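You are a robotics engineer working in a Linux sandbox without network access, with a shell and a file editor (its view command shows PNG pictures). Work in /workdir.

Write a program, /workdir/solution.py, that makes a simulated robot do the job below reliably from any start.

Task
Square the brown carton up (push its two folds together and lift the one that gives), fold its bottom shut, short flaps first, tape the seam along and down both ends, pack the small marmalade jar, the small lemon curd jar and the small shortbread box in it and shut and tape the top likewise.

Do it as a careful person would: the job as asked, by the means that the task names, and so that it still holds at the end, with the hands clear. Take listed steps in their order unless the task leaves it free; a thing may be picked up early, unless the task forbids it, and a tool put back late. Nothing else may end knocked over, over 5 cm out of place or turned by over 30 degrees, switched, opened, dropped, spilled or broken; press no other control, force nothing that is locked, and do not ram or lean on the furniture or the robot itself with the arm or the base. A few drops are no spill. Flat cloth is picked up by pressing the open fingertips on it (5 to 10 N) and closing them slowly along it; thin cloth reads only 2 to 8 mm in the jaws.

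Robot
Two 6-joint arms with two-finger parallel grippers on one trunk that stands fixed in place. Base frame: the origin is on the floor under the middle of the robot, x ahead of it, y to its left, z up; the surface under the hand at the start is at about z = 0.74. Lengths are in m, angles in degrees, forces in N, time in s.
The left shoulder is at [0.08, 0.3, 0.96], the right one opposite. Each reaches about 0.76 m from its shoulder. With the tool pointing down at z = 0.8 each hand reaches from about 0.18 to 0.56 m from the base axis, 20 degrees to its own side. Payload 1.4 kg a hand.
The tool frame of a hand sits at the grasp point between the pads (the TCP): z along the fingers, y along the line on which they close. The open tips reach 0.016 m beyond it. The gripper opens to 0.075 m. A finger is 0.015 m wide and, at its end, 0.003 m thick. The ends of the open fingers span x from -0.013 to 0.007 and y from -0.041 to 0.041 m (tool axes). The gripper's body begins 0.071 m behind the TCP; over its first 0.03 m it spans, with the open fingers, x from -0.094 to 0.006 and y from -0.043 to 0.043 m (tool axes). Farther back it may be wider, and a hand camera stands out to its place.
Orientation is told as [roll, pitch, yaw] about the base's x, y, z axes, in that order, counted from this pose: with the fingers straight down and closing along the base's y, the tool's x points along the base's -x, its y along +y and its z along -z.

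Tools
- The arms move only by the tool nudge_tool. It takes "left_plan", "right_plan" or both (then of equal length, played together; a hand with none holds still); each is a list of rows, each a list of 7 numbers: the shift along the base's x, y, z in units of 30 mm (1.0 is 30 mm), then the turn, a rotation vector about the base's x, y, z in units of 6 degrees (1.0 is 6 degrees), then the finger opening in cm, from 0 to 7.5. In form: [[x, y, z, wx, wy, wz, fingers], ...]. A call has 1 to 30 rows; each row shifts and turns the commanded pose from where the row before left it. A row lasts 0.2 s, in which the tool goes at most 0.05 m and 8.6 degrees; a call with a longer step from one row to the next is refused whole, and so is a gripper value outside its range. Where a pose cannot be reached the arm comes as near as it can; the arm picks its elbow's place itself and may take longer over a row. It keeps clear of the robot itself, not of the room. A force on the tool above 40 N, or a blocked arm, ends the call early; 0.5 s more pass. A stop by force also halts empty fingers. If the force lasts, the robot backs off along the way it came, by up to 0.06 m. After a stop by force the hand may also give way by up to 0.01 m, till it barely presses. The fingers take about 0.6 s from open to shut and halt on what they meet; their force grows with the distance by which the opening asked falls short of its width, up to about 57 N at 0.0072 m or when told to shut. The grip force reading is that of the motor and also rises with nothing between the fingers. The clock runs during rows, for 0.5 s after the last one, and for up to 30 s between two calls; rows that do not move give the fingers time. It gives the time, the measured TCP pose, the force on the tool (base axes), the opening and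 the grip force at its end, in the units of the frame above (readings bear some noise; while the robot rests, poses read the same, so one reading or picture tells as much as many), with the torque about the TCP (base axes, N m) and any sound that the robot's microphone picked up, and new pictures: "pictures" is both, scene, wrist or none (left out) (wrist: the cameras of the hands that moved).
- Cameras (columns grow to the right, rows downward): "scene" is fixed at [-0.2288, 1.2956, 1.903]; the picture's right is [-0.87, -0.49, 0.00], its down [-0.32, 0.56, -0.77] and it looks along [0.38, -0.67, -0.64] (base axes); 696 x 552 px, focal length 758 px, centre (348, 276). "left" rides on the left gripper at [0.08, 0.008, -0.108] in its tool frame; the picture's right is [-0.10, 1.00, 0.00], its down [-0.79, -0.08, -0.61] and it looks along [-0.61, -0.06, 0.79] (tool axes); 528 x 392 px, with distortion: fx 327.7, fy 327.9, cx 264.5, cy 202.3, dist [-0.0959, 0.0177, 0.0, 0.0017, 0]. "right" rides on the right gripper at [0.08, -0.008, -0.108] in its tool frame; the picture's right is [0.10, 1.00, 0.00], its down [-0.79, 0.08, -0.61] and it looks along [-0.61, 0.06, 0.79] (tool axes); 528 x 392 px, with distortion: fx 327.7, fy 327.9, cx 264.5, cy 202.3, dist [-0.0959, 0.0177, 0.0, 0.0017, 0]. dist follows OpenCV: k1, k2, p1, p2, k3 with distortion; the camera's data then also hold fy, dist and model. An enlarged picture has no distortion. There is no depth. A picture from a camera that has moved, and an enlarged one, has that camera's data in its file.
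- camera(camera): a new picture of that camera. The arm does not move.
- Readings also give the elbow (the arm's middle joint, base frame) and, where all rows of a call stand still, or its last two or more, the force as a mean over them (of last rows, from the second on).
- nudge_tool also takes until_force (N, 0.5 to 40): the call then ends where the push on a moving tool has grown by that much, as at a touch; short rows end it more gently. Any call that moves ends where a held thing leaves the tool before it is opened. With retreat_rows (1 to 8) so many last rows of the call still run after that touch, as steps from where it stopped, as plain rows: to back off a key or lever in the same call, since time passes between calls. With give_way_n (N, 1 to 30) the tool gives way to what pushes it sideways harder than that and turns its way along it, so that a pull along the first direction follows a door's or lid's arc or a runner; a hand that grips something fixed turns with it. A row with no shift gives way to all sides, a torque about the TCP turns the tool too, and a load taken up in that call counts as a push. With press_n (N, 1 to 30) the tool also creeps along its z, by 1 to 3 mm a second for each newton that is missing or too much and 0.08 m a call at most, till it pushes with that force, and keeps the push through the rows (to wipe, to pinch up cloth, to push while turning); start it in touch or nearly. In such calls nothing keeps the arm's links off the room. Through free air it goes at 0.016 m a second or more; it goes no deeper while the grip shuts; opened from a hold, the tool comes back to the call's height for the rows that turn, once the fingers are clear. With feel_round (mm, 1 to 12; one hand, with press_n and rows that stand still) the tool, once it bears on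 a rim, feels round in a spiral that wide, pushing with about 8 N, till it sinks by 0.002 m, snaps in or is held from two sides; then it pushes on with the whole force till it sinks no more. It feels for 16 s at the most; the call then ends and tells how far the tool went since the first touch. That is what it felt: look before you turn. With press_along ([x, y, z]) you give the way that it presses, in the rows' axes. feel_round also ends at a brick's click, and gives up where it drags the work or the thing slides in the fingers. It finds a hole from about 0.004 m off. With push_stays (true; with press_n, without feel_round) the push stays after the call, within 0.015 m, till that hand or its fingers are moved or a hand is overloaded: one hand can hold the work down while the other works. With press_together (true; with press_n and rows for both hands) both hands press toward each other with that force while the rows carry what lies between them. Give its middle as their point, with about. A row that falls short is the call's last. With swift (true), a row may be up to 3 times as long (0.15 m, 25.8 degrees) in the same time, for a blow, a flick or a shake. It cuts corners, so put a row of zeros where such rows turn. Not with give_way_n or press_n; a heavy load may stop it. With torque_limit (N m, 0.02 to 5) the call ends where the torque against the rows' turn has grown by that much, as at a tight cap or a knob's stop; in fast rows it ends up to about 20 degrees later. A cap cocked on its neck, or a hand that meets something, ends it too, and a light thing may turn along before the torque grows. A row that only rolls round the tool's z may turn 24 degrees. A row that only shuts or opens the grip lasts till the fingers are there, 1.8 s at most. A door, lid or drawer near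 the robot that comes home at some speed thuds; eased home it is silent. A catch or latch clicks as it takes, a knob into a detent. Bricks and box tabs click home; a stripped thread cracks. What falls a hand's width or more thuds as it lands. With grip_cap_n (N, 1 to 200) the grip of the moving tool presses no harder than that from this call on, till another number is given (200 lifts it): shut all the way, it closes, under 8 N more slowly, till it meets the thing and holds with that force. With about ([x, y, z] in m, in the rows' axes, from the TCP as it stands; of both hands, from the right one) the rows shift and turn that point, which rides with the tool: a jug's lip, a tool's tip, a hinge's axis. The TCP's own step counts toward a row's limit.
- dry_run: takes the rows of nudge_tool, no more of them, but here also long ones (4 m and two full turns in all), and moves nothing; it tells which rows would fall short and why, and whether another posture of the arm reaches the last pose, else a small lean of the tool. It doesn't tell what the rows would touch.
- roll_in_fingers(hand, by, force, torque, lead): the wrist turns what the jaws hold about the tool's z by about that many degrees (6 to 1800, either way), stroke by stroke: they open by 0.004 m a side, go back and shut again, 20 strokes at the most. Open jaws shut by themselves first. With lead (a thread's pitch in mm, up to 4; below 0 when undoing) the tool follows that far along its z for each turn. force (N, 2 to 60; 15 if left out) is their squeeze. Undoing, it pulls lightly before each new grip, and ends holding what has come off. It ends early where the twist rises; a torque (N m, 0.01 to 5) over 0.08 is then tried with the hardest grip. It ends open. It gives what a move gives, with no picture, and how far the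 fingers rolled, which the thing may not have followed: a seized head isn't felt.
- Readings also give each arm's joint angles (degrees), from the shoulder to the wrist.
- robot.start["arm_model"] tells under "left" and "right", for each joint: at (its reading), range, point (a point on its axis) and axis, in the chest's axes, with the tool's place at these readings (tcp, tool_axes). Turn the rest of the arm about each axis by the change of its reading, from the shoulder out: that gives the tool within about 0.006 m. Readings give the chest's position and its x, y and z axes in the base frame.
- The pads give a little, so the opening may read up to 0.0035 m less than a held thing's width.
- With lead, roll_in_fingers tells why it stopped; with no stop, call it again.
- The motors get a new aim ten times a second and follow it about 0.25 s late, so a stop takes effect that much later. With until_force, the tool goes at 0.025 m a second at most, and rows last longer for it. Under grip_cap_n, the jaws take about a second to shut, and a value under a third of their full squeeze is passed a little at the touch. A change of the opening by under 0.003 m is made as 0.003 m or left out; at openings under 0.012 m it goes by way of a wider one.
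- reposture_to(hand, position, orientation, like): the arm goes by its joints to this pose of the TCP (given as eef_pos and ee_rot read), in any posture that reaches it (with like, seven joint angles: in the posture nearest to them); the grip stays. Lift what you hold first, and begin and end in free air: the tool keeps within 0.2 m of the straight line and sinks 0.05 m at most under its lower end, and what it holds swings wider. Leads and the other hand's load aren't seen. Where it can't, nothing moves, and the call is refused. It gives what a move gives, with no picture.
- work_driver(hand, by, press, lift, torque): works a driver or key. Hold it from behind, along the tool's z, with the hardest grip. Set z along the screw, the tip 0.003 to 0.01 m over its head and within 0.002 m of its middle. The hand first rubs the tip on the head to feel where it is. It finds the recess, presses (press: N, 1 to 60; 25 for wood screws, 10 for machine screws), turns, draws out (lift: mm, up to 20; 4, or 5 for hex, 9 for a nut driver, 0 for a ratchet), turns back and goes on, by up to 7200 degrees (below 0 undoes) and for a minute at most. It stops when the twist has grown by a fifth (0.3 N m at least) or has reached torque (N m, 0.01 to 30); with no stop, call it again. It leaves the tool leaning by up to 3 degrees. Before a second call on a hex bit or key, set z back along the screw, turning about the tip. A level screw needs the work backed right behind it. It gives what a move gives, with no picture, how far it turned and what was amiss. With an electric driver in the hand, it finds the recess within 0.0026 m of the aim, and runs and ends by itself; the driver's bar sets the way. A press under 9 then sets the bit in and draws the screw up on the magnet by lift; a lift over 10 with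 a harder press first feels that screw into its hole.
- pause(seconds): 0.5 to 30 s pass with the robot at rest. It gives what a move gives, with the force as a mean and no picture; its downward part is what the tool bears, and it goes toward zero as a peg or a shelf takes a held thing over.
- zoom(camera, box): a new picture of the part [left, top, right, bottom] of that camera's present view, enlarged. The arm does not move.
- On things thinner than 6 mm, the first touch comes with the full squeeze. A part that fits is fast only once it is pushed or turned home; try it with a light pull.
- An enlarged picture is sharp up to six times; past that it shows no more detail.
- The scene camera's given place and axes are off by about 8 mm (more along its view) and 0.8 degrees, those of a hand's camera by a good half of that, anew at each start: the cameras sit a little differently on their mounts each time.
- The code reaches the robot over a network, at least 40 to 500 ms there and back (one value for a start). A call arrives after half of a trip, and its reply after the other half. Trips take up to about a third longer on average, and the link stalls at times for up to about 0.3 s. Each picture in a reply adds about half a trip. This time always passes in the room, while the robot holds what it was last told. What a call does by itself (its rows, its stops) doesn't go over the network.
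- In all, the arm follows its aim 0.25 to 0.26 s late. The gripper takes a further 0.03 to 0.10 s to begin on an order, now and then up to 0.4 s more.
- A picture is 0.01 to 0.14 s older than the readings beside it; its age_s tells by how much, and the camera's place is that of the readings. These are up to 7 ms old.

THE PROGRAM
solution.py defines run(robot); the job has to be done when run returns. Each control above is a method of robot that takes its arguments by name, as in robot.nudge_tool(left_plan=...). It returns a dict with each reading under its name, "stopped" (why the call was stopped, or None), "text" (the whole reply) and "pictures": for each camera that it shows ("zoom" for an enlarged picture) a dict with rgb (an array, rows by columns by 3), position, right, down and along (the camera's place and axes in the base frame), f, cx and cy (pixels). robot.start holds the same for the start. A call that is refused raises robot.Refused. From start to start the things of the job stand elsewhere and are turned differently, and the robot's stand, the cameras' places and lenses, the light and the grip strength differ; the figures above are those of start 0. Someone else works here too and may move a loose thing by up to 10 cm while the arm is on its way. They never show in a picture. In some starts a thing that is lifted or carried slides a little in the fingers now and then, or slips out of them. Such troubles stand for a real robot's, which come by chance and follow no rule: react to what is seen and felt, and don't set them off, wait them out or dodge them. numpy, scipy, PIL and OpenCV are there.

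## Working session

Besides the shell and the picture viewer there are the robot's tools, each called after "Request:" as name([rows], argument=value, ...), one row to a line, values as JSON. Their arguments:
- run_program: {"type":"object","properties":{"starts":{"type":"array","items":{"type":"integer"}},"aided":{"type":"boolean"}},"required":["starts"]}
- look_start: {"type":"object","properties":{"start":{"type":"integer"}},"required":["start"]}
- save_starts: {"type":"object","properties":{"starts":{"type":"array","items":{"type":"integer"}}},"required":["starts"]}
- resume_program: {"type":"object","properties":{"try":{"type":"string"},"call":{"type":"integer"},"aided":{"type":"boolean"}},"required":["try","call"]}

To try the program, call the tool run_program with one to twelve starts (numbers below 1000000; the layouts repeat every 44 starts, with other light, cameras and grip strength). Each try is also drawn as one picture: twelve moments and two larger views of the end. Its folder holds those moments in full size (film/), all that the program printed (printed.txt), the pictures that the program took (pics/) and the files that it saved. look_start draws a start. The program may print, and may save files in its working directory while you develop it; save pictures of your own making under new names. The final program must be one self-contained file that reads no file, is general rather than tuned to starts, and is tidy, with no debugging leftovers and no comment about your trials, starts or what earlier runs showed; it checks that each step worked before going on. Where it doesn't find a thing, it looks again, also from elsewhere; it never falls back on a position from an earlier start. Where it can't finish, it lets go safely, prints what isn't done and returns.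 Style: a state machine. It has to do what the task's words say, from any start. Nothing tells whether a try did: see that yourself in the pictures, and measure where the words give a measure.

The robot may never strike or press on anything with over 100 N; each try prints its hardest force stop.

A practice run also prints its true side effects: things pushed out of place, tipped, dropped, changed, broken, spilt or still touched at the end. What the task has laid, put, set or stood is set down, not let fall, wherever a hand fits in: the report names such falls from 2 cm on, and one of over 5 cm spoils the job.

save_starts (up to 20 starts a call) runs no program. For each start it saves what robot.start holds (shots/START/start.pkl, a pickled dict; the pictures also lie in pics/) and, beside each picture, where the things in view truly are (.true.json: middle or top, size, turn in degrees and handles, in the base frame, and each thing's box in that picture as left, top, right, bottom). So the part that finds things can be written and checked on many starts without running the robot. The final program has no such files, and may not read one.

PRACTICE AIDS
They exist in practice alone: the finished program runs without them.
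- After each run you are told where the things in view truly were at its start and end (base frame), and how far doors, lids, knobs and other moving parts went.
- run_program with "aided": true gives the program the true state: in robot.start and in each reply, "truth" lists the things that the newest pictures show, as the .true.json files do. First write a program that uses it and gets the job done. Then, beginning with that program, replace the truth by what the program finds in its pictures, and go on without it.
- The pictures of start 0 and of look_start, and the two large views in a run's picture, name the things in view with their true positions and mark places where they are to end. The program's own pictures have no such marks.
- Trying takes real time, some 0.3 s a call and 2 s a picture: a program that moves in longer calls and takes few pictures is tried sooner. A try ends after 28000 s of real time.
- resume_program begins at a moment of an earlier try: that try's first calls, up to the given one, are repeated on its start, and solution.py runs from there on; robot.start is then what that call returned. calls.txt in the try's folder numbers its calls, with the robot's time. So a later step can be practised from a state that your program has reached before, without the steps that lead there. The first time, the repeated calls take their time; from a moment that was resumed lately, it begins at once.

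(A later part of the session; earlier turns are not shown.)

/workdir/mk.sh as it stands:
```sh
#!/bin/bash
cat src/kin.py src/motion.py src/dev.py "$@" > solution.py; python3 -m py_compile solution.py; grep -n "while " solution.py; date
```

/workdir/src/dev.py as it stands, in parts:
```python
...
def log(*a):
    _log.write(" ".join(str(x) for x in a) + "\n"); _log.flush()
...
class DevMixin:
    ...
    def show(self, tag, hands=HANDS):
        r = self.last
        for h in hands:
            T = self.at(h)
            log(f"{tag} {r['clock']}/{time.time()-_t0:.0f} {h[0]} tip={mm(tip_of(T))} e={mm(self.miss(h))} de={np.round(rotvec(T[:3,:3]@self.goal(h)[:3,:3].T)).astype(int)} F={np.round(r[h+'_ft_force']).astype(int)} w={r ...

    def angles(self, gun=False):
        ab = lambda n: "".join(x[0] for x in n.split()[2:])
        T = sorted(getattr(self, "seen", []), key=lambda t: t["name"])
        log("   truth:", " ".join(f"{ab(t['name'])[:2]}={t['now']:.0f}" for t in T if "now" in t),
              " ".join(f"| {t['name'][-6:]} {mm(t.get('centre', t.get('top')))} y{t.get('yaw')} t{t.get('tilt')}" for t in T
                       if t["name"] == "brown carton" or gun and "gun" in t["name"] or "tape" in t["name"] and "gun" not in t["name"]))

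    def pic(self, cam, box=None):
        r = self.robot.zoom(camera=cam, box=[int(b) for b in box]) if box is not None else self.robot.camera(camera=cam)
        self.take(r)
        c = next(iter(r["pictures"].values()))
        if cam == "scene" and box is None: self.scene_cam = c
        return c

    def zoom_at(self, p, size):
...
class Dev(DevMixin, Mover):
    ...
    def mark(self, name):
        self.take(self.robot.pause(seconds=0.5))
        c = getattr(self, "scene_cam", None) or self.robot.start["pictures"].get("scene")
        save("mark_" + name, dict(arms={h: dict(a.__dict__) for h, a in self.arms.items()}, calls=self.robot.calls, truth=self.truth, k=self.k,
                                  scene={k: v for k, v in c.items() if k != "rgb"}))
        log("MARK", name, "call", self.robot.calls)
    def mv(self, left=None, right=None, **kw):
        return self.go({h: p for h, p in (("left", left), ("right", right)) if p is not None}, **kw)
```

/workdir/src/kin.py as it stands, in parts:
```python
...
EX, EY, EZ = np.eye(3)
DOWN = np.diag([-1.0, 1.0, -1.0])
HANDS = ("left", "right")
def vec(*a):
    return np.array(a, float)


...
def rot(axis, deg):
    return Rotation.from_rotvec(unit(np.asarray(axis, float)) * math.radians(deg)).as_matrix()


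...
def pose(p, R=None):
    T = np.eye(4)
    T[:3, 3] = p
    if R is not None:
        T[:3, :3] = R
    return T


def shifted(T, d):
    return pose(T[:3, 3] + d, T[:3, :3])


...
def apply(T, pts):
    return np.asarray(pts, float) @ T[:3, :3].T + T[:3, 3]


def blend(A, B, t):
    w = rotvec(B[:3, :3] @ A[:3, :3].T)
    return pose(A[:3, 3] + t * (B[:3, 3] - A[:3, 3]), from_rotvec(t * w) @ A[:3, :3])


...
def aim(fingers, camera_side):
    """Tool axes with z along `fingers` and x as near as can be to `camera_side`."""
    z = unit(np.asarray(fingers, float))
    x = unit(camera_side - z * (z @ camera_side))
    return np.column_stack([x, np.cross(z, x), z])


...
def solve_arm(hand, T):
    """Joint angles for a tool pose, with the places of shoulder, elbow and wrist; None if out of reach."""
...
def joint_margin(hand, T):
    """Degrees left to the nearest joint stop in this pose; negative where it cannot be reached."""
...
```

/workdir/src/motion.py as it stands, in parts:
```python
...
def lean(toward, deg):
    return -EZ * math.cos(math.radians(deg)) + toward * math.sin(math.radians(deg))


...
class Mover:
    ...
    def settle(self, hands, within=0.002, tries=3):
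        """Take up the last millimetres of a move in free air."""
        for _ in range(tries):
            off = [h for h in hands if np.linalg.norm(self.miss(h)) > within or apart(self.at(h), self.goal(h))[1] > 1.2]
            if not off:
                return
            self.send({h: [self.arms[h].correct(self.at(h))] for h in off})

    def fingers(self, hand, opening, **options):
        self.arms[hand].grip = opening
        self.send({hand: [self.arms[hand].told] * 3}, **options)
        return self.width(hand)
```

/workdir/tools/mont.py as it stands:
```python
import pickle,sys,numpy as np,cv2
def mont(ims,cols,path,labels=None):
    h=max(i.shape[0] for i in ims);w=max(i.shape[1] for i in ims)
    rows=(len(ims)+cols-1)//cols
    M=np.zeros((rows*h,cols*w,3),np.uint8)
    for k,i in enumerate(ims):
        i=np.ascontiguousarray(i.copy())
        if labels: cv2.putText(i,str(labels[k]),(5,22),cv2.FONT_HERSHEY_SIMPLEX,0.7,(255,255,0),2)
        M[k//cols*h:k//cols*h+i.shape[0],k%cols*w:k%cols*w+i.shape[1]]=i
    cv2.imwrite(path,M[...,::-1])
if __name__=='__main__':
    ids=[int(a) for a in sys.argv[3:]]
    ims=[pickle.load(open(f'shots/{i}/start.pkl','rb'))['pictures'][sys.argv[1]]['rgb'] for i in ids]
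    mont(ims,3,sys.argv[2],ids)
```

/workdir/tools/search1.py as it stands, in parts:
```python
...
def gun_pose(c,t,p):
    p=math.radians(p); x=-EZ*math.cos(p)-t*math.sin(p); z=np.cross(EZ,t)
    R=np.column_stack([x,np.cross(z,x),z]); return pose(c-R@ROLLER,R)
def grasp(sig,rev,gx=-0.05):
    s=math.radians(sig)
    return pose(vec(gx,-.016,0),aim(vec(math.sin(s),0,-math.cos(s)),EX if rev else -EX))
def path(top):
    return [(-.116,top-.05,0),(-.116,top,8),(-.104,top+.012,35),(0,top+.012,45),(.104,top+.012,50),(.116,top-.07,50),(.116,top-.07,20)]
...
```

```bash
cd /workdir && ls runs/020_start17 runs/020_start17/pics | head -60 && cat runs/020_start17/log.txt | tail -20 && cat shots/17/pics/000_scene.true.json | head -150; cat tools/search1.py
```

```text
runs/020_start17:
calls.txt
film
film.png
log.txt
mark_sq.pkl
mark_tube.pkl
pics
printed.txt
solution.py

runs/020_start17/pics:
000_left.json
000_left.png
000_right.json
000_right.png
000_scene.json
000_scene.png
014_right.json
014_right.png
019_right.json
019_right.png
023_zoom.json
023_zoom.png
025_zoom.json
025_zoom.png
027_zoom.json
027_zoom.png
030_zoom.json
030_zoom.png
032_zoom.json
032_zoom.png
035_zoom.json
035_zoom.png
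88 23.7/35 r tip=[413 -27 876] e=[ 0 -6  2] de=[ 0  0 -1] F=[-9 -6  7] w=8.2
   truth: bb=0 bt=0 bw=94 fb=0 ft=0 lb=0 lt=0 lw=86 rb=-0 rt=-0 rw=86 | carton [426  86 743] y-95.0 t1
MARK sq call 16
away 27.6/42 l tip=[465 312 881] e=[ 23   7 -11] de=[ 2 -7  0] F=[-13  -5   0] w=0.0
away 27.6/42 r tip=[413 -27 876] e=[ 0 -5  2] de=[ 0  0 -1] F=[-9 -6  7] w=8.2
   truth: bb=0 bt=0 bw=95 fb=0 ft=0 lb=0 lt=0 lw=85 rb=-0 rt=-0 rw=85 | carton [426  87 742] y-95.0 t0
105 29.6/46 l tip=[461 312 879] e=[ 20   8 -13] de=[ 2 -6  0] F=[-6 -3  1] w=0.0
105 29.6/46 r tip=[418  24 873] e=[1 4 3] de=[ 1 -1  0] F=[-8 -4  7] w=8.2
   truth: bb=0 bt=0 bw=74 fb=0 ft=0 lb=0 lt=0 lw=106 rb=-0 rt=-0 rw=106 | carton [426  87 742] y-95.0 t0
120 31.3/50 l tip=[461 312 879] e=[ 20   8 -14] de=[ 2 -6  0] F=[-6 -3  1] w=0.0
120 31.3/50 r tip=[421  60 858] e=[2 6 2] de=[ 1 -1  0] F=[-8 -5  5] w=8.2
   truth: bb=0 bt=0 bw=58 fb=0 ft=0 lb=0 lt=0 lw=122 rb=-0 rt=-0 rw=122 | carton [426  87 742] y-95.0 t0
135 33.0/53 l tip=[461 312 879] e=[ 20   8 -14] de=[ 2 -6  0] F=[-6 -4  0] w=0.0
135 33.0/53 r tip=[423  82 839] e=[2 0 5] de=[1 0 0] F=[-12  -9   9] w=8.2
   truth: bb=0 bt=0 bw=45 fb=0 ft=0 lb=0 lt=0 lw=135 rb=-0 rt=-0 rw=135 | carton [427  84 742] y-95.0 t0
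back 37.4/61 l tip=[461 312 879] e=[ 20   8 -14] de=[ 2 -6  0] F=[-6 -3  0] w=0.0
back 37.4/61 r tip=[411 -39 917] e=[ 0  2 -5] de=[0 0 0] F=[ 0  2 -4] w=8.2
   truth: bb=0 bt=0 bw=99 fb=0 ft=0 lb=0 lt=0 lw=81 rb=-0 rt=-0 rw=81 | carton [425  71 742] y-95.0 t0
   truth: bb=0 bt=0 bw=99 fb=0 lb=0 lt=0 lw=81 rb=-0 rt=-0 rw=81 | carton [425  71 742] y-95.0 t0
MARK tube call 29
{"time_s": 0.0, "things": [{"name": "brown carton", "centre": [0.421, 0.073, 0.742], "size": [0.2, 0.091, 0.004], "yaw": -95.0, "tilt": 0, "foot_top_z": [0.74, 0.743], "box": [339, 304, 378, 320]}, {"name": "small marmalade jar", "centre": [0.397, 0.376, 0.771], "size": [0.052, 0.052, 0.062], "yaw": 36.0, "tilt": 0, "foot_top_z": [0.74, 0.802], "box": [320, 356, 347, 393]}, {"name": "brown carton inside", "top": [0.382, 0.076, 0.813], "size": [0.188, 0.128], "yaw": -95.0}, {"name": "small lemon curd jar", "centre": [0.524, 0.442, 0.771], "size": [0.052, 0.052, 0.062], "yaw": 104.0, "tilt": 0, "foot_top_z": [0.74, 0.802], "box": [248, 359, 275, 397]}, {"name": "small shortbread box", "centre": [0.574, -0.13, 0.76], "size": [0.11, 0.05, 0.04], "yaw": 68.0, "tilt": 0, "foot_top_z": [0.74, 0.78], "box": [329, 199, 370, 231]}, {"name": "brown carton back bottom flap", "centre": [0.329, -0.06, 0.751], "handles": [[0.299, -0.09, 0.751]], "moves": "turns", "axis": [-0.08, -1.0, 0.0], "pivot": [0.364, -0.063, 0.751], "now": 0.0, "shut_open": [90.0, 0.0], "box": [404, 229, 464, 288]}, {"name": "brown carton left bottom flap", "centre": [0.346, 0.109, 0.748], "handles": [[0.317, 0.089, 0.749]], "moves": "turns", "axis": [-0.08, -1.0, 0.03], "pivot": [0.382, 0.106, 0.748], "now": 0.0, "shut_open": [90.0, 0.0], "box": [376, 278, 430, 328]}, {"name": "brown carton back wall", "centre": [0.41, -0.067, 0.751], "moves":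 "turns", "axis": [-1.0, 0.08, 0.0], "pivot": [0.402, -0.166, 0.749], "now": 178.0, "shut_open": [90.0, 0.0], "box": [398, 217, 438, 278]}, {"name": "brown carton front bottom flap", "centre": [0.34, 0.079, 0.742], "handles": [[0.315, 0.114, 0.742]], "moves": "turns", "axis": [0.08, 1.0, 0.0], "pivot": [0.376, 0.076, 0.742], "now": 0.0, "shut_open": [90.0, 0.0], "box": [378, 275, 441, 330]}, {"name": "brown carton left wall", "centre": [0.424, 0.103, 0.748], "moves": "turns", "axis": [-1.0, 0.08, 0.0], "pivot": [0.418, 0.033, 0.749], "now": 2.0, "shut_open": [90.0, 0.0], "box": [341, 270, 402, 318]}, {"name": "brown carton back top flap", "centre": [0.491, -0.073, 0.751], "handles": [[0.518, -0.075, 0.751]], "moves": "turns", "axis": [0.08, 1.0, 0.0], "pivot": [0.455, -0.07, 0.751], "now": 0.0, "shut_open": [90.0, 0.0], "box": [342, 217, 403, 256]}, {"name": "brown carton left top flap", "centre": [0.501, 0.097, 0.748], "handles": [[0.528, 0.095, 0.748]], "moves": "turns", "axis": [0.08, 1.0, -0.03], "pivot": [0.465, 0.1, 0.748], "now": 0.0, "shut_open": [90.0, 0.0], "box": [314, 256, 366, 304]}, {"name": "brown carton front top flap", "centre": [0.502, 0.066, 0.742], "handles": [[0.529, 0.064, 0.742]], "moves": "turns", "axis": [-0.08, -1.0, 0.0], "pivot": [0.467, 0.069, 0.742], "now": 0.0, "shut_open": [90.0, 0.0], "box": [312, 256, 345, 304]}, {"name": "red tape gun", "centre": [0.532, -0.289, 0.769], "size": [0.307, 0.125, 0.058], "yaw": 3.0, "tilt": 0, "foot_top_z": [0.74, 0.798], "handles": [[0.44, -0.312, 0.769]], "box": [341, 146, 435, 191]}]}import sys; sys.path.insert(0,'/workdir/src')
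from kin import *
import itertools
ROLLER=vec(.1415,-.0505,0)
def gun_pose(c,t,p):
    p=math.radians(p); x=-EZ*math.cos(p)-t*math.sin(p); z=np.cross(EZ,t)
    R=np.column_stack([x,np.cross(z,x),z]); return pose(c-R@ROLLER,R)
def grasp(sig,rev,gx=-0.05):
    s=math.radians(sig)
    return pose(vec(gx,-.016,0),aim(vec(math.sin(s),0,-math.cos(s)),EX if rev else -EX))
def path(top):
    return [(-.116,top-.05,0),(-.116,top,8),(-.104,top+.012,35),(0,top+.012,45),(.104,top+.012,50),(.116,top-.07,50),(.116,top-.07,20)]
if __name__=="__main__":
  for hand in HANDS:
   for rev in (0,1):
    res=[]
    for sig in range(-40,71,15):
        G=grasp(sig,rev)
        for az in range(0,360,15):
            t=rot(EZ,az)@EX
            rel=[gun_pose(t*s+EZ*z,t,p)@G for top in (.909,.847) for s,z,p in path(top)]
            for cx in (.30,.36,.42):
                for cy in np.arange(-.3,.31,.1):
                    m=99;wx=9
                    for T in rel:
                        T=shifted(T,vec(cx,cy,0)); m=min(m,joint_margin(hand,T))
                        if m<0: break
                        wx=min(wx,apply(T,WRIST_IN_TOOL)[0])
                    if m>=0: res.append((round(m),sig,az,cx,round(cy,2),round(wx,2)))
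    res.sort(reverse=True); print(hand,'rev' if rev else 'nat',len(res)); print([r for r in res if r[-1]>0.1][:25])
```

View /workdir/start0/pics/000_scene.png

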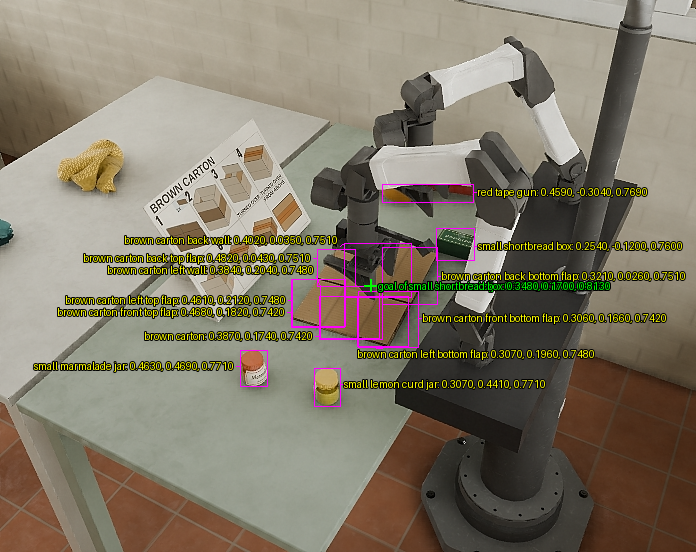

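```bash
cd /workdir && ls runs view; ls runs/001*/pics runs/002*/pics | head -60; cat tools/m.py
```

```text
runs:
004_start1
005_start1
006_start42
007_start42
008_start2
009_start2
010_start17
011_start17
011_start18
011_start33
012_start5
013_start17
014_start17
015_start17
016_start17
017_start17
018_start17
019_start17
020_start17
021_start17

view:
a.png
b.png
l0.png
l1.png
m.png
#!/usr/bin/env python3
# usage: m.py run cols scale pattern...   -> view/m.png
import sys,glob,cv2,os
sys.path.insert(0,'/workdir/tools')
from mont import mont
run=sys.argv[1]
d=sorted(glob.glob(f'/workdir/runs/{run}*'))[-1] if run!='last' else sorted(glob.glob('/workdir/runs/*'),key=os.path.getmtime)[-1]
cols=int(sys.argv[2]);sc=float(sys.argv[3])
fs=[]
for p in sys.argv[4:]:
    fs+=sorted(glob.glob(f'{d}/{p}.png' if '/' in p else f'{d}/pics/{p}.png'))
ims=[cv2.resize(cv2.imread(f)[...,::-1],None,fx=sc,fy=sc,interpolation=cv2.INTER_AREA if sc<1 else cv2.INTER_CUBIC) for f in fs]
mont(ims,cols,'/workdir/view/m.png',[os.path.basename(f)[:-4] for f in fs]);print(d,len(fs))ls: cannot access 'runs/001*/pics': No such file or directory
ls: cannot access 'runs/002*/pics': No such file or directory
```

View /workdir/runs/020_start17/pics/035_zoom.png

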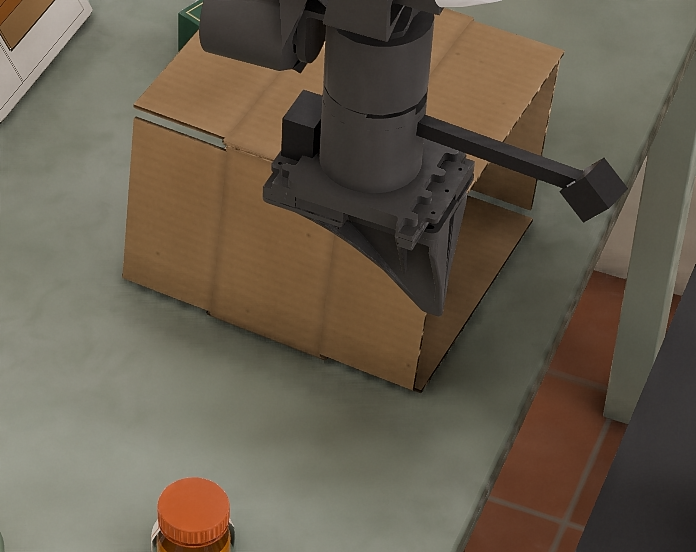

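View /workdir/view/l0.png

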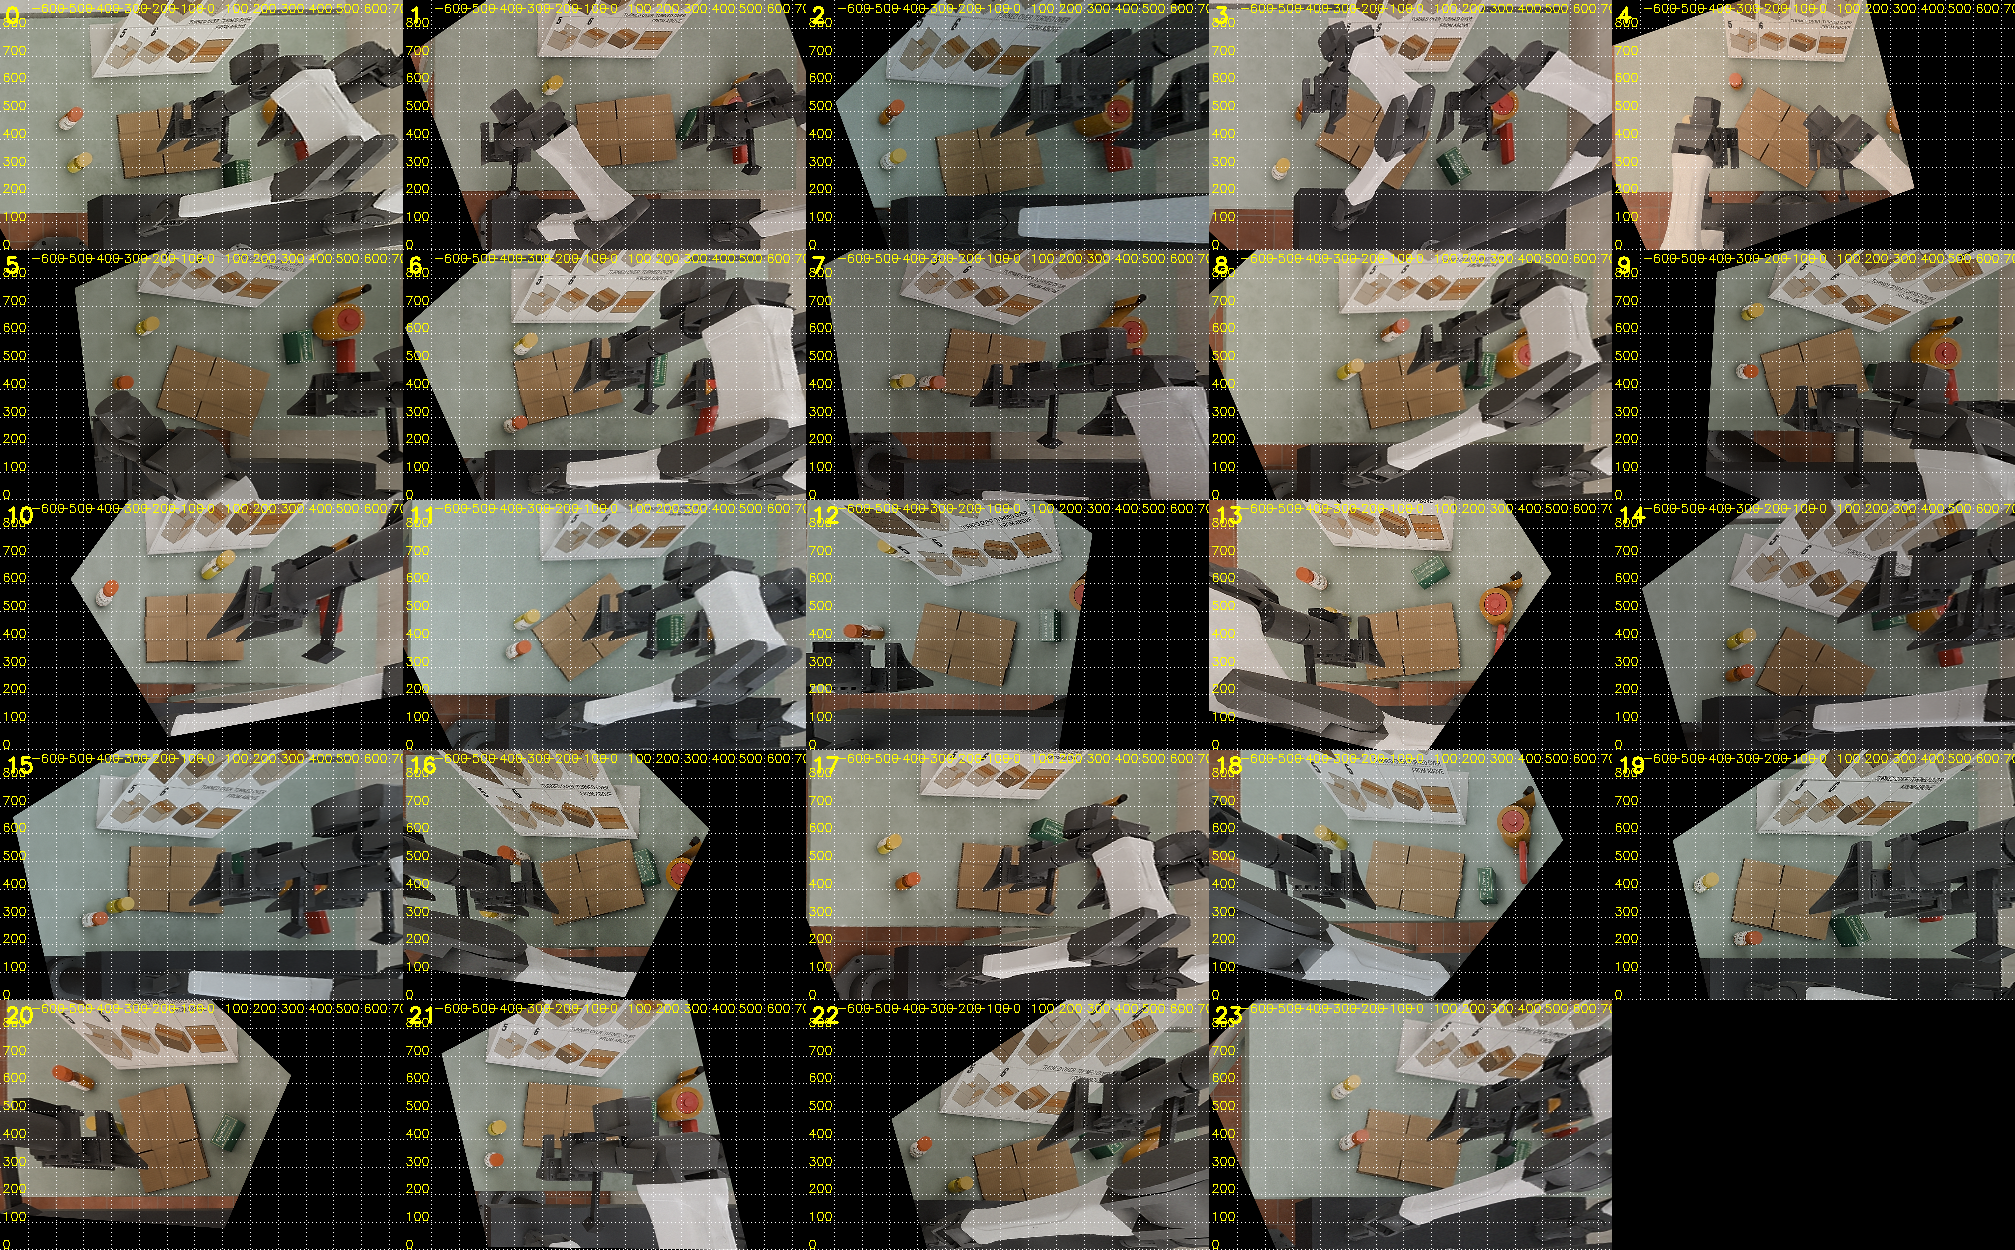

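```bash
cd /workdir && ls runs/00*/pics | tr '\n' ' ' | fold -w 200; cat runs/020_start17/printed.txt | head -40; python3 -c "
import cv2
for f in ['view/l0.png','view/l1.png','view/a.png','view/b.png']: print(f, cv2.imread(f).shape)"; nproc; free -g; python3 -c "import mujoco" 
```

```text
runs/004_start1/pics: 000_left.json 000_left.png 000_right.json 000_right.png 000_scene.json 000_scene.png 001_zoom.json 001_zoom.png 002_right.json 002_right.png 002_scene.json 002_scene.png 003_zoom
.json 003_zoom.png 004_right.json 004_right.png 004_scene.json 004_scene.png 005_zoom.json 005_zoom.png  runs/005_start1/pics: 000_left.json 000_left.png 000_right.json 000_right.png 000_scene.json 00
0_scene.png 011_right.json 011_right.png 013_zoom.json 013_zoom.png 014_right.json 014_right.png 015_zoom.json 015_zoom.png 016_right.json 016_right.png 017_zoom.json 017_zoom.png 018_right.json 018_r
ight.png 020_zoom.json 020_zoom.png 022_zoom.json 022_zoom.png 023_zoom.json 023_zoom.png  runs/006_start42/pics: 000_left.json 000_left.png 000_right.json 000_right.png 000_scene.json 000_scene.png 0
01_scene.json 001_scene.png 002_zoom.json 002_zoom.png 003_zoom.json 003_zoom.png 004_right.json 004_right.png 005_right.json 005_right.png 007_right.json 007_right.png 008_zoom.json 008_zoom.png  run
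s/007_start42/pics: 000_left.json 000_left.png 000_right.json 000_right.png 000_scene.json 000_scene.png 001_right.json 001_right.png 002_right.json 002_right.png 003_right.json 003_right.png 005_righ
t.json 005_right.png 006_zoom.json 006_zoom.png  runs/008_start2/pics: 000_left.json 000_left.png 000_right.json 000_right.png 000_scene.json 000_scene.png 002_zoom.json 002_zoom.png 004_zoom.json 004
_zoom.png 007_zoom.json 007_zoom.png 009_zoom.json 009_zoom.png  runs/009_start2/pics: 000_left.json 000_left.png 000_right.json 000_right.png 000_scene.json 000_scene.png 002_left.json 002_left.png 0
02_right.json 002_right.png 002_scene.json 002_scene.png 003_scene.json 003_scene.png 004_scene.json 004_scene.png 005_scene.json 005_scene.png 006_scene.json 006_scene.png 007_scene.json 007_scene.pn
g 008_scene.json 008_scene.png 009_scene.json 009_scene.png 010_scene.json 010_scene.png 013_scene.json 013_scene.png view/l0.png (1250, 2015, 3)
view/l1.png (1000, 2015, 3)
view/a.png (1407, 2368, 3)
view/b.png (1104, 2088, 3)
2
               total        used        free      shared  buff/cache   available
Mem:               3           0           3           0           0           3
Swap:              0           0           0
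```

```bash
cd /workdir && python3 -c "
import importlib
for m in ['mujoco','numba','matplotlib','torch','skimage','sklearn']:
    try: print(m, importlib.import_module(m).__version__)
    except Exception as e: print(m,'no')
"; which gcc g++; python3 tools/m.py 004 3 0.6 '*zoom' 
```

```text
mujoco 3.10.0
numba no
matplotlib no
torch no
skimage no
sklearn no
/workdir/runs/004_start1 3which: no gcc in (/usr/local/sbin:/usr/local/bin:/usr/sbin:/usr/bin:/sbin:/bin)
which: no g++ in (/usr/local/sbin:/usr/local/bin:/usr/sbin:/usr/bin:/sbin:/bin)
```

View /workdir/view/m.png

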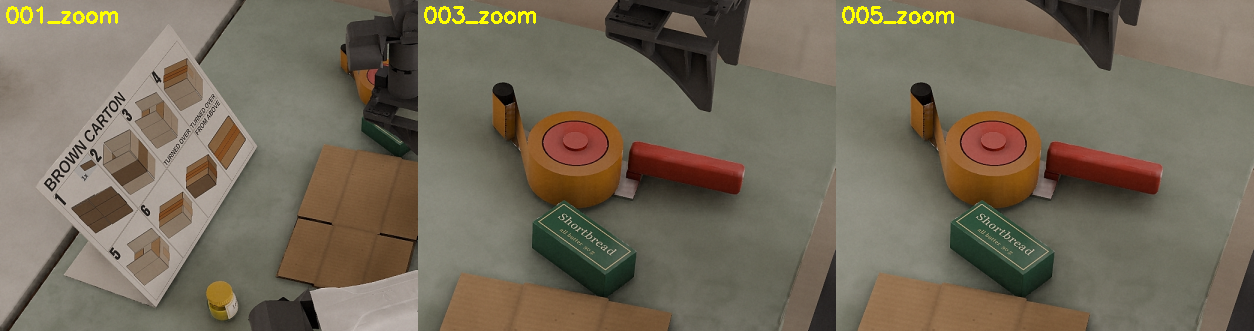

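```bash
cd /workdir && cat > tools/t1.py <<'EOF'
import sys; sys.path.insert(0,'/workdir/src'); sys.path.insert(0,'/workdir/tools')
from kin import *
from search1 import *
u=rot(EZ,-95)@EX; w=np.cross(EZ,u); C=vec(.425,.071,.74)
for h in HANDS:
  for s in (1,-1):
    for off in (-.03,.022,.06):
        P=C+u*off-w*.09+EZ*.145
        print(h,s,off,[round(joint_margin(h,pose(P,aim(lean(w,p) if 0 else -EZ*math.cos(math.radians(p))+w*math.sin(math.radians(p)),s*u)))) for p in (30,40,50,60,70,80)])
u=rot(EZ,-70)@EX; w=np.cross(EZ,u); X=vec(.38,-.04,.74)
for psi in (10,20,30,40):
    R=aim(-EZ*math.cos(math.radians(psi))+w*math.sin(math.radians(psi)),u)
    o=[]
    for a,dz in ((35,.02),(30,0),(15,0),(0,0),(0,.05)):
        a=math.radians(a); H=X-w*.072+w*(.144*math.cos(a)-.161*math.sin(a))+EZ*(.144*math.sin(a)+.161*math.cos(a)+dz)
        o.append(round(joint_margin('right',pose(H-R[:,2]*.045,R))))
    print(psi,o)
t=rot(EZ,105)@EX
for sig in (0,10,20):
  G=grasp(sig,1,-.045)
  print(sig,[[round(joint_margin('right',gun_pose(vec(.44,-.12,.765)+t*s,t,p)@G)) for p in (0,20,40,55)] for s in (0,.12)])
EOF
python3 tools/t1.py
```

```text
left 1 -0.03 [1, 1, 3, 6, 3, -18]
left 1 0.022 [-8, -8, -6, -2, 5, -1]
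left 1 0.06 [-13, -13, -11, -7, 0, 9]
left -1 -0.03 [48, 40, 33, 26, 20, 8]
left -1 0.022 [59, 51, 44, 37, 32, 21]
left -1 0.06 [55, 55, 46, 37, 29, 23]
right 1 -0.03 [24, 33, 40, 30, 20, 12]
right 1 0.022 [37, 45, 40, 30, 21, 12]
right 1 0.06 [43, 51, 41, 31, 21, 13]
right -1 -0.03 [-37, -38, -37, -35, -29, -13]
right -1 0.022 [-33, -34, -34, -32, -25, -9]
right -1 0.06 [-30, -31, -31, -29, -22, -6]
10 [11, 15, 14, 15, -1]
20 [24, 29, 31, 34, 23]
30 [36, 42, 47, 52, 41]
40 [49, 56, 54, 51, 51]
0 [[11, 12, 8, 4], [14, 19, 20, 20]]
10 [[23, 29, 31, 23], [33, 41, 30, 24]]
20 [[31, 38, 37, 27], [41, 41, 27, 18]]
```

```bash
cd /workdir && cat > src/gun.py <<'EOF'

ROLLER = vec(0.1415, -0.0505, 0.0)
def gun_pose(c, t, p):
    x = lean(-t, p); z = np.cross(EZ, t)
    R = np.column_stack([x, np.cross(z, x), z]); return pose(c - R @ ROLLER, R)
def grasp(sig, rev, gx):
    return pose(vec(gx, -.016, 0), aim(lean(EX, sig), EX if rev else -EX))
inv = np.linalg.inv
EOF
cat > exp/f2.py <<'EOF'
def run(robot):
    (stand if robot.start['clock']>1 else gun)(robot)
def stand(robot):
    d=Dev(robot,('020','tube'))
    c=d.truth['carton']; u=rot(EZ,c['yaw'])@EX; w=np.cross(EZ,u); C=vec(c['centre'][0],c['centre'][1],0.74)
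    P=pose(C+u*0.022-w*0.088+EZ*0.145,aim(lean(w,60),u))
    d.mv(right=[shifted(P,-w*0.04+EZ*0.07),shifted(P,-w*0.05+EZ*0.01)],grip=6,free=True); d.settle(['right'],0.003,1); d.show('pre',['right'])
    d.mv(right=P,step=0.015); d.pic('right'); d.fingers('right',0); d.show('pinch',['right']); d.zoom_at(C,0.6); d.angles()
    u2=rot(EZ,-70)@EX; w2=np.cross(EZ,u2); X=vec(.38,-.04,.74)
    def at(a,dz,psi,X=X,w=w2):
        R=aim(lean(w,psi),np.cross(w,EZ)); a=math.radians(a)
        H=X-w*.072+w*(.144*math.cos(a)-.161*math.sin(a))+EZ*(.144*math.sin(a)+.161*math.cos(a)+dz)
        return pose(H-R[:,2]*.04,R)
    A=at(30,.025,22)
    d.mv(right=[shifted(P,EZ*0.04),pose(P[:3,3]+EZ*0.11,aim(lean(w,40),u))],step=0.02); d.show('up',['right']); d.zoom_at(C,0.6); d.angles()
    d.mv(right=A,step=0.02); d.show('over',['right']); d.zoom_at(X+EZ*.1,0.6); d.angles()
    d.mv(right=[at(30,0,22),at(20,0,18),at(10,0,15),at(0,0,15)],step=0.012); d.show('down',['right']); d.zoom_at(X+EZ*.1,0.6); d.angles()
    d.fingers('right',4)
    A=at(0,0,15)
    d.mv(right=[pose(A[:3,3]+EZ*0.06-w2*0.02,aim(lean(w2,25),u2)),pose(vec(.28,-.3,.99),aim(lean(EX,20),-EX))]); d.zoom_at(X+EZ*.1,0.6); d.angles()
    for t in d.seen:
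        if 'carton' in t['name']: log({k:v for k,v in t.items() if k!='box'})
    d.mark('stand')
def gun(robot):
    d=Dev(robot); r=['right']
    g=d.truth['red tape gun']; G0=pose(vec(*g['centre']),rot(EZ,g['yaw']))
    N=grasp(0,0,-.08); V=grasp(15,1,-.045)
    up=lambda T,z=0.08: shifted(T,EZ*z)
    d.mv(right=[up(G0@N,.15),up(G0@N,.05)],grip=6,free=True); d.settle(r); d.mv(right=G0@N,step=0.015); d.settle(r); d.fingers('right',0); d.show('nat',r)
    d.arms['right'].load=3.5; d.arms['right'].load_point=apply(inv(N),vec(.02,0,0))
    d.mv(right=up(G0@N,.07),step=0.015); d.show('lift',r); d.zoom_at(G0[:3,3],.5); d.angles(1); log(d.last['right_wrist_torque'])
    G1=pose(vec(.40,-.36,.769),rot(EZ,-95))
    d.mv(right=[up(G1@N,.07)],deg=6); d.show('turned',r)
    d.mv(right=G1@N,step=0.012); d.arms['right'].load=0; d.mv(right=G1@N); d.fingers('right',6)
    d.mv(right=up(G1@N,.08)); d.zoom_at(G1[:3,3],.5); d.angles(1)
    g=d.truth['red tape gun']; G1=pose(vec(*g['centre']),rot(EZ,g['yaw']))
    T=up(G1@V,.08); M=pose(T[:3,3],DOWN)
    d.mv(right=[M,T,up(G1@V,.05)],deg=8,free=True); d.settle(r); d.pic('right'); d.mv(right=G1@V,step=0.015); d.settle(r); d.fingers('right',0); d.show('rev',r)
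    d.arms['right'].load=3.5; d.arms['right'].load_point=apply(inv(V),vec(.02,0,0))
    d.mv(right=up(G1@V,.12),step=0.015); d.show('lift',r); d.pic('right'); d.zoom_at(G1[:3,3]+EZ*.1,.5); d.angles(1); log(d.last['right_wrist_torque'])
    t=rot(EZ,105)@EX; c=vec(.45,-.12,.765)
    S=gun_pose(c+EZ*0.06,t,35)@V
    A=up(G1@V,.12); A2=pose(vec(.42,-.25,.96),aim(lean(EX,45),-EY))
    d.mv(right=[A2,S]); d.show('ready',r); d.pic('right'); d.zoom_at(c+EZ*.1,.5); d.angles(1); log(d.last['right_wrist_torque'])
    for t in d.seen:
        if 'tape' in t['name']: log(t)
    d.k.update(V=V,G1=G1); d.mark('gun')
EOF
sed -i 's#src/dev.py "\$@"#src/dev.py src/gun.py "$@"#' mk.sh; ./mk.sh exp/f2.py
python3 - <<'EOF'
import sys; sys.path.insert(0,'/workdir')
exec(open('/workdir/src/kin.py').read()); exec(open('/workdir/src/motion.py').read()); exec(open('/workdir/src/gun.py').read())
G0=pose(vec(.532,-.289,.769),rot(EZ,3)); N=grasp(0,0,-.08); V=grasp(15,1,-.045)
for yaw in (-95,-75,75,95):
  G1=pose(vec(.40,-.36,.769),rot(EZ,yaw)); print(yaw,[np.round(solve_arm('right',T)[0]) for T in (G0@N,G1@N,G1@V)])
G1=pose(vec(.40,-.36,.769),rot(EZ,-95))
t=rot(EZ,105)@EX; c=vec(.45,-.12,.765);S=gun_pose(c+EZ*0.06,t,35)@V
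A=shifted(G1@V,EZ*.12); A2=pose(vec(.42,-.25,.96),aim(lean(EX,45),-EY))
for a,b in((A,A2),(A2,S)):
  for s in np.linspace(0,1,5): T=blend(a,b,s); print(np.round(solve_arm('right',T)[0]), np.round(apply(T@inv(V),ROLLER),3))
EOF
```

```text
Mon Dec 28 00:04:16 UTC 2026
-95 [array([-1., 49., 85., 46., 90., -4.]), array([ -4.,  30., 119.,  31.,  90.,  91.]), array([ 12.,  36., 114.,  35., 104., -72.])]
-75 [array([-1., 49., 85., 46., 90., -4.]), array([ -5.,  28., 123.,  29.,  90.,  70.]), array([ 12.,  28., 129.,  23., 105., -93.])]
75 [array([-1., 49., 85., 46., 90., -4.]), array([-16.,  35., 110.,  35.,  90., -91.]), array([-31.,  40., 105.,  38.,  76.,  74.])]
95 [array([-1., 49., 85., 46., 90., -4.]), array([ -15.,   37.,  107.,   36.,   90., -110.]), array([-27.,  48.,  91.,  49.,  77.,  57.])]
[ 12.  21. 105.  59. 104. -72.] [ 0.337 -0.497  0.889]
[ 14.  12. 112.  49. 104. -73.] [ 0.356 -0.482  0.888]
[ 17.   3. 120.  38. 104. -73.] [ 0.378 -0.466  0.889]
[ 19.  -4. 127.  26. 104. -74.] [ 0.403 -0.449  0.893]
[ 21. -10. 134.  13. 105. -75.] [ 0.43  -0.43   0.901]
[ 21. -10. 134.  13. 105. -75.] [ 0.43  -0.43   0.901]
[ 29.  -9. 135.   5. 109. -59.] [ 0.426 -0.363  0.874]
[ 37.  -6. 134.  -5. 115. -45.] [ 0.428 -0.287  0.851]
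[ 45.  -0. 132. -17. 124. -33.] [ 0.436 -0.206  0.834]
[ 51.   7. 128. -28. 134. -24.] [ 0.45  -0.12   0.825]
```

Request:
resume_program(try="020_start17", call=29, aided=true)

```text
start 17: the program ran to its end; ended at 68 s after 15 calls; force stops 0; side effects: none; picture: runs/022_start17/film.png
truly, at the start (base frame, m): brown carton middle [0.421, 0.073, 0.742], turned -95.0 degrees; small marmalade jar middle [0.397, 0.376, 0.771], turned 36.0 degrees; brown carton inside top [0.382, 0.076, 0.813], turned -95.0 degrees; small lemon curd jar middle [0.524, 0.442, 0.771], turned 104.0 degrees; small shortbread box middle [0.574, -0.13, 0.76], turned 68.0 degrees; brown carton back bottom flap middle [0.329, -0.06, 0.751], turned to 0.0 degrees (shut 90.0, open 0.0); brown carton left bottom flap middle [0.346, 0.109, 0.748], turned to 0.0 degrees (shut 90.0, open 0.0); brown carton back wall middle [0.41, -0.067, 0.751], turned to 178.0 degrees (shut 90.0, open 0.0); brown carton front bottom flap middle [0.34, 0.079, 0.742], turned to 0.0 degrees (shut 90.0, open 0.0); brown carton left wall middle [0.424, 0.103, 0.748], turned to 2.0 degrees (shut 90.0, open 0.0); brown carton back top flap middle [0.491, -0.073, 0.751], turned to 0.0 degrees (shut 90.0, open 0.0); brown carton left top flap middle [0.501, 0.097, 0.748], turned to 0.0 degrees (shut 90.0, open 0.0); brown carton front top flap middle [0.502, 0.066, 0.742], turned to 0.0 degrees (shut 90.0, open 0.0); red tape gun middle [0.532, -0.289, 0.769], turned 3.0 degrees
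truly, at the end (base frame, m): brown carton middle [0.289, -0.026, 0.856], turned -70.0 degrees; small marmalade jar middle [0.397, 0.376, 0.771], turned 36.0 degrees; small lemon curd jar middle [0.524, 0.442, 0.771], turned 104.0 degrees; small shortbread box middle [0.574, -0.13, 0.76], turned 68.0 degrees; brown carton right bottom flap middle [0.395, -0.12, 0.934], turned to -1.5 degrees (shut 90.0, open 0.0); brown carton left bottom flap middle [0.327, 0.073, 0.934], turned to 0.0 degrees (shut 90.0, open 0.0); brown carton right wall middle [0.395, -0.119, 0.856], turned to 72.6 degrees (shut 90.0, open 0.0); brown carton left wall middle [0.327, 0.073, 0.856], turned to 72.6 degrees (shut 90.0, open 0.0); brown carton front bottom flap middle [0.29, -0.026, 0.938], turned to 0.5 degrees (shut 90.0, open 0.0); brown carton left top flap middle [0.327, 0.073, 0.779], turned to 0.0 degrees (shut 90.0, open 0.0); brown carton right top flap middle [0.395, -0.119, 0.779], turned to -0.0 degrees (shut 90.0, open 0.0); brown carton back bottom flap middle [0.432, -0.019, 0.938], turned to 0.8 degrees (shut 90.0, open 0.0); brown carton back wall middle [0.433, -0.019, 0.856], turned to 107.4 degrees (shut 90.0, open 0.0); brown carton front top flap middle [0.29, -0.026, 0.775], turned to 0.7 degrees (shut 90.0, open 0.0); red tape gun middle [0.532, -0.289, 0.769], turned 3.0 degrees; brown carton back top flap middle [0.433, -0.019, 0.775], turned to 0.2 degrees (shut 90.0, open 0.0)
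truly, parts that move: brown carton back bottom flap turns from 90 (shut) to 0 (open) degrees: 0 at the start, -23 to 14.7 on the way, 0.8 at the end; brown carton left bottom flap turns from 90 (shut) to 0 (open) degrees: 0 at the start, 0 to 0 on the way, 0 at the end; brown carton back wall turns from 90 (shut) to 0 (open) degrees: 178 at the start, 98.8 to 178 on the way, 107.4 at the end; brown carton front bottom flap turns from 90 (shut) to 0 (open) degrees: 0 at the start, 0 to 0.5 on the way, 0.5 at the end; brown carton left wall turns from 90 (shut) to 0 (open) degrees: 2 at the start, 2 to 81.2 on the way, 72.6 at the end; brown carton back top flap turns from 90 (shut) to 0 (open) degrees: 0 at the start, 0 to 6.1 on the way, 0.2 at the end; brown carton left top flap turns from 90 (shut) to 0 (open) degrees: 0 at the start, 0 to 0 on the way, 0 at the end; brown carton front top flap turns from 90 (shut) to 0 (open) degrees: 0 at the start, 0 to 1.3 on the way, 0.7 at the end
```

Request:
run_program(starts=[17], aided=true)

```text
start 17: the program ran to its end; ended at 47 s after 31 calls; force stops 0; side effects: gr tape gun is still touched; picture: runs/023_start17/film.png
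truly, at the start (base frame, m): brown carton middle [0.421, 0.073, 0.742], turned -95.0 degrees; small marmalade jar middle [0.397, 0.376, 0.771], turned 36.0 degrees; brown carton inside top [0.382, 0.076, 0.813], turned -95.0 degrees; small lemon curd jar middle [0.524, 0.442, 0.771], turned 104.0 degrees; small shortbread box middle [0.574, -0.13, 0.76], turned 68.0 degrees; brown carton back bottom flap middle [0.329, -0.06, 0.751], turned to 0.0 degrees (shut 90.0, open 0.0); brown carton left bottom flap middle [0.346, 0.109, 0.748], turned to 0.0 degrees (shut 90.0, open 0.0); brown carton back wall middle [0.41, -0.067, 0.751], turned to 178.0 degrees (shut 90.0, open 0.0); brown carton front bottom flap middle [0.34, 0.079, 0.742], turned to 0.0 degrees (shut 90.0, open 0.0); brown carton left wall middle [0.424, 0.103, 0.748], turned to 2.0 degrees (shut 90.0, open 0.0); brown carton back top flap middle [0.491, -0.073, 0.751], turned to 0.0 degrees (shut 90.0, open 0.0); brown carton left top flap middle [0.501, 0.097, 0.748], turned to 0.0 degrees (shut 90.0, open 0.0); brown carton front top flap middle [0.502, 0.066, 0.742], turned to 0.0 degrees (shut 90.0, open 0.0); red tape gun middle [0.532, -0.289, 0.769], turned 3.0 degrees
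truly, at the end (base frame, m): brown carton middle [0.421, 0.073, 0.742], turned -95.0 degrees; small marmalade jar middle [0.397, 0.376, 0.771], turned 36.0 degrees; brown carton inside top [0.382, 0.076, 0.813], turned -95.0 degrees; small lemon curd jar middle [0.524, 0.442, 0.771], turned 104.0 degrees; small shortbread box middle [0.574, -0.13, 0.76], turned 68.0 degrees; red tape gun middle [0.436, -0.085, 0.962], turned -78.0 degrees; brown carton back wall middle [0.41, -0.067, 0.751], turned to 178.0 degrees (shut 90.0, open 0.0); brown carton back top flap middle [0.491, -0.073, 0.751], turned to 0.0 degrees (shut 90.0, open 0.0); brown carton left bottom flap middle [0.346, 0.109, 0.748], turned to 0.0 degrees (shut 90.0, open 0.0); brown carton back bottom flap middle [0.329, -0.06, 0.751], turned to 0.0 degrees (shut 90.0, open 0.0); brown carton front bottom flap middle [0.34, 0.079, 0.742], turned to 0.0 degrees (shut 90.0, open 0.0); brown carton left wall middle [0.424, 0.103, 0.748], turned to 2.0 degrees (shut 90.0, open 0.0); brown carton front top flap middle [0.502, 0.066, 0.742], turned to 0.0 degrees (shut 90.0, open 0.0); brown carton left top flap middle [0.501, 0.097, 0.748], turned to 0.0 degrees (shut 90.0, open 0.0); carton leaflet middle [0.8, 0.104, 0.873], turned -92.0 degrees
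truly, parts that move: brown carton back bottom flap turns from 90 (shut) to 0 (open) degrees: 0 at the start, 0 to 0 on the way, 0 at the end; brown carton left bottom flap turns from 90 (shut) to 0 (open) degrees: 0 at the start, 0 to 0 on the way, 0 at the end; brown carton back wall turns from 90 (shut) to 0 (open) degrees: 178 at the start, 178 to 178 on the way, 178 at the end; brown carton front bottom flap turns from 90 (shut) to 0 (open) degrees: 0 at the start, 0 to 0 on the way, 0 at the end; brown carton left wall turns from 90 (shut) to 0 (open) degrees: 2 at the start, 2 to 2 on the way, 2 at the end; brown carton back top flap turns from 90 (shut) to 0 (open) degrees: 0 at the start, 0 to 0 on the way, 0 at the end; brown carton left top flap turns from 90 (shut) to 0 (open) degrees: 0 at the start, 0 to 0 on the way, 0 at the end; brown carton front top flap turns from 90 (shut) to 0 (open) degrees: 0 at the start, 0 to 0 on the way, 0 at the end
```

```bash
cd /workdir; cut -c1-260 runs/022*/log.txt | grep -v "^{"; cat runs/023*/log.txt; python3 tools/m.py 022 3 0.6 '*zoom' '0[1-9]?_right' '00[1-9]_right'; cp view/m.png view/m2.png;  python3 tools/m.py 023 4 0.5 '*zoom' '0[1-9]?_right'
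```

```text
pre 46.9/5 r tip=[301  58 887] e=[ 2 -2  0] de=[0 0 0] F=[0 1 4] w=59.8
pinch 50.3/11 r tip=[355  51 897] e=[ 6 -5 20] de=[-1 -6 -2] F=[-2  0  6] w=2.7
   truth: bb=-23 bt=0 bw=105 fb=0 ft=0 lb=0 lt=0 lw=75 rb=-0 rw=75 | carton [428  75 742] y-96.0 t0
up 52.5/18 r tip=[348  61 987] e=[2 5 5] de=[ 2 -1  0] F=[ -4 -12  -4] w=2.4
   truth: bb=-8 bt=0 bw=105 fb=0 ft=1 lb=0 lt=0 lw=75 rb=-0 rt=-0 rw=75 | carton [298 100 823] y-95.0 t43
over 54.6/24 r tip=[345 -54 999] e=[-1 -1  0] de=[ 0  0 -1] F=[3 8 2] w=2.4
   truth: bb=-9 bt=0 bw=108 fb=0 ft=1 lb=0 lt=0 lw=72 rb=-0 rt=-0 rw=72 | carton [245 -40 857] y-71.0 t60
down 58.6/34 r tip=[439 -17 934] e=[-3  0 10] de=[ 0 -1  0] F=[-10  -7   2] w=2.7
   truth: bb=15 bt=6 bw=107 fb=0 ft=0 lb=0 lt=0 lw=73 rb=-2 rt=-0 rw=73 | carton [300 -23 857] y-70.0 t90
   truth: bb=1 bw=107 fb=0 ft=1 lb=0 lt=0 lw=73 rb=-2 rt=-0 rw=73 | carton [289 -26 856] y-70.0 t90
MARK stand call 44
nat 11.4/11 r tip=[ 453 -310  753] e=[ 0 -1  0] de=[-1  0  1] F=[-1  0  0] w=21.8
lift 13.1/14 r tip=[ 448 -311  814] e=[-5 -2 -9] de=[-1  2  1] F=[ 0  1 -9] w=21.8
   truth: bb=0 bt=0 bw=178 fb=0 ft=0 lb=0 lt=0 lw=2 | carton [421  73 742] y-95.0 t0 | pe gun [ 525 -290  827] y3.0 t2
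[-0.05, 0.25, -0.06]
turned 17.6/21 r tip=[ 386 -281  814] e=[-5 -2 -9] de=[-1  1  1] F=[ 8  0 -6] w=21.8
   truth: bb=0 bt=0 bw=178 fb=0 ft=0 lb=0 lt=0 lw=2 | carton [421  73 742] y-95.0 t0 | pe gun [ 396 -364  769] y-96.0 t0
rev 37.4/45 r tip=[ 385 -321  752] e=[ 1  1 -2] de=[ 0 -1  0] F=[0 1 5] w=21.8
lift 39.7/49 r tip=[ 386 -320  868] e=[ 2  2 -6] de=[ 1  0 -1] F=[ 0  0 -9] w=21.8
   truth: bb=0 bt=0 bw=178 fb=0 ft=0 lb=0 lt=0 lw=2 | carton [421  73 742] y-95.0 t0 | pe gun [ 395 -363  882] y-97.0 t1
[0.26, -0.08, 0.07]
ready 44.9/58 r tip=[443 -40 986] e=[-2  2 -8] de=[0 1 1] F=[-4 -7 -3] w=21.8
   truth: bb=0 bt=0 bw=178 fb=0 ft=0 lb=0 lt=0 lw=2 | carton [421  73 742] y-95.0 t0 | pe gun [436 -85 962] y-78.0 t87
[-0.01, 0.2, 0.13]
{'name': 'red tape gun', 'centre': [0.436, -0.085, 0.962], 'size': [0.307, 0.125, 0.058], 'yaw': -78.0, 'tilt': 87, 'foot_top_z': [0.799, 1.125], 'handles': [[0.421, -0.018, 1.029]]}
MARK gun call 31
/workdir/runs/022_start17 6
/workdir/runs/023_start17 7
```

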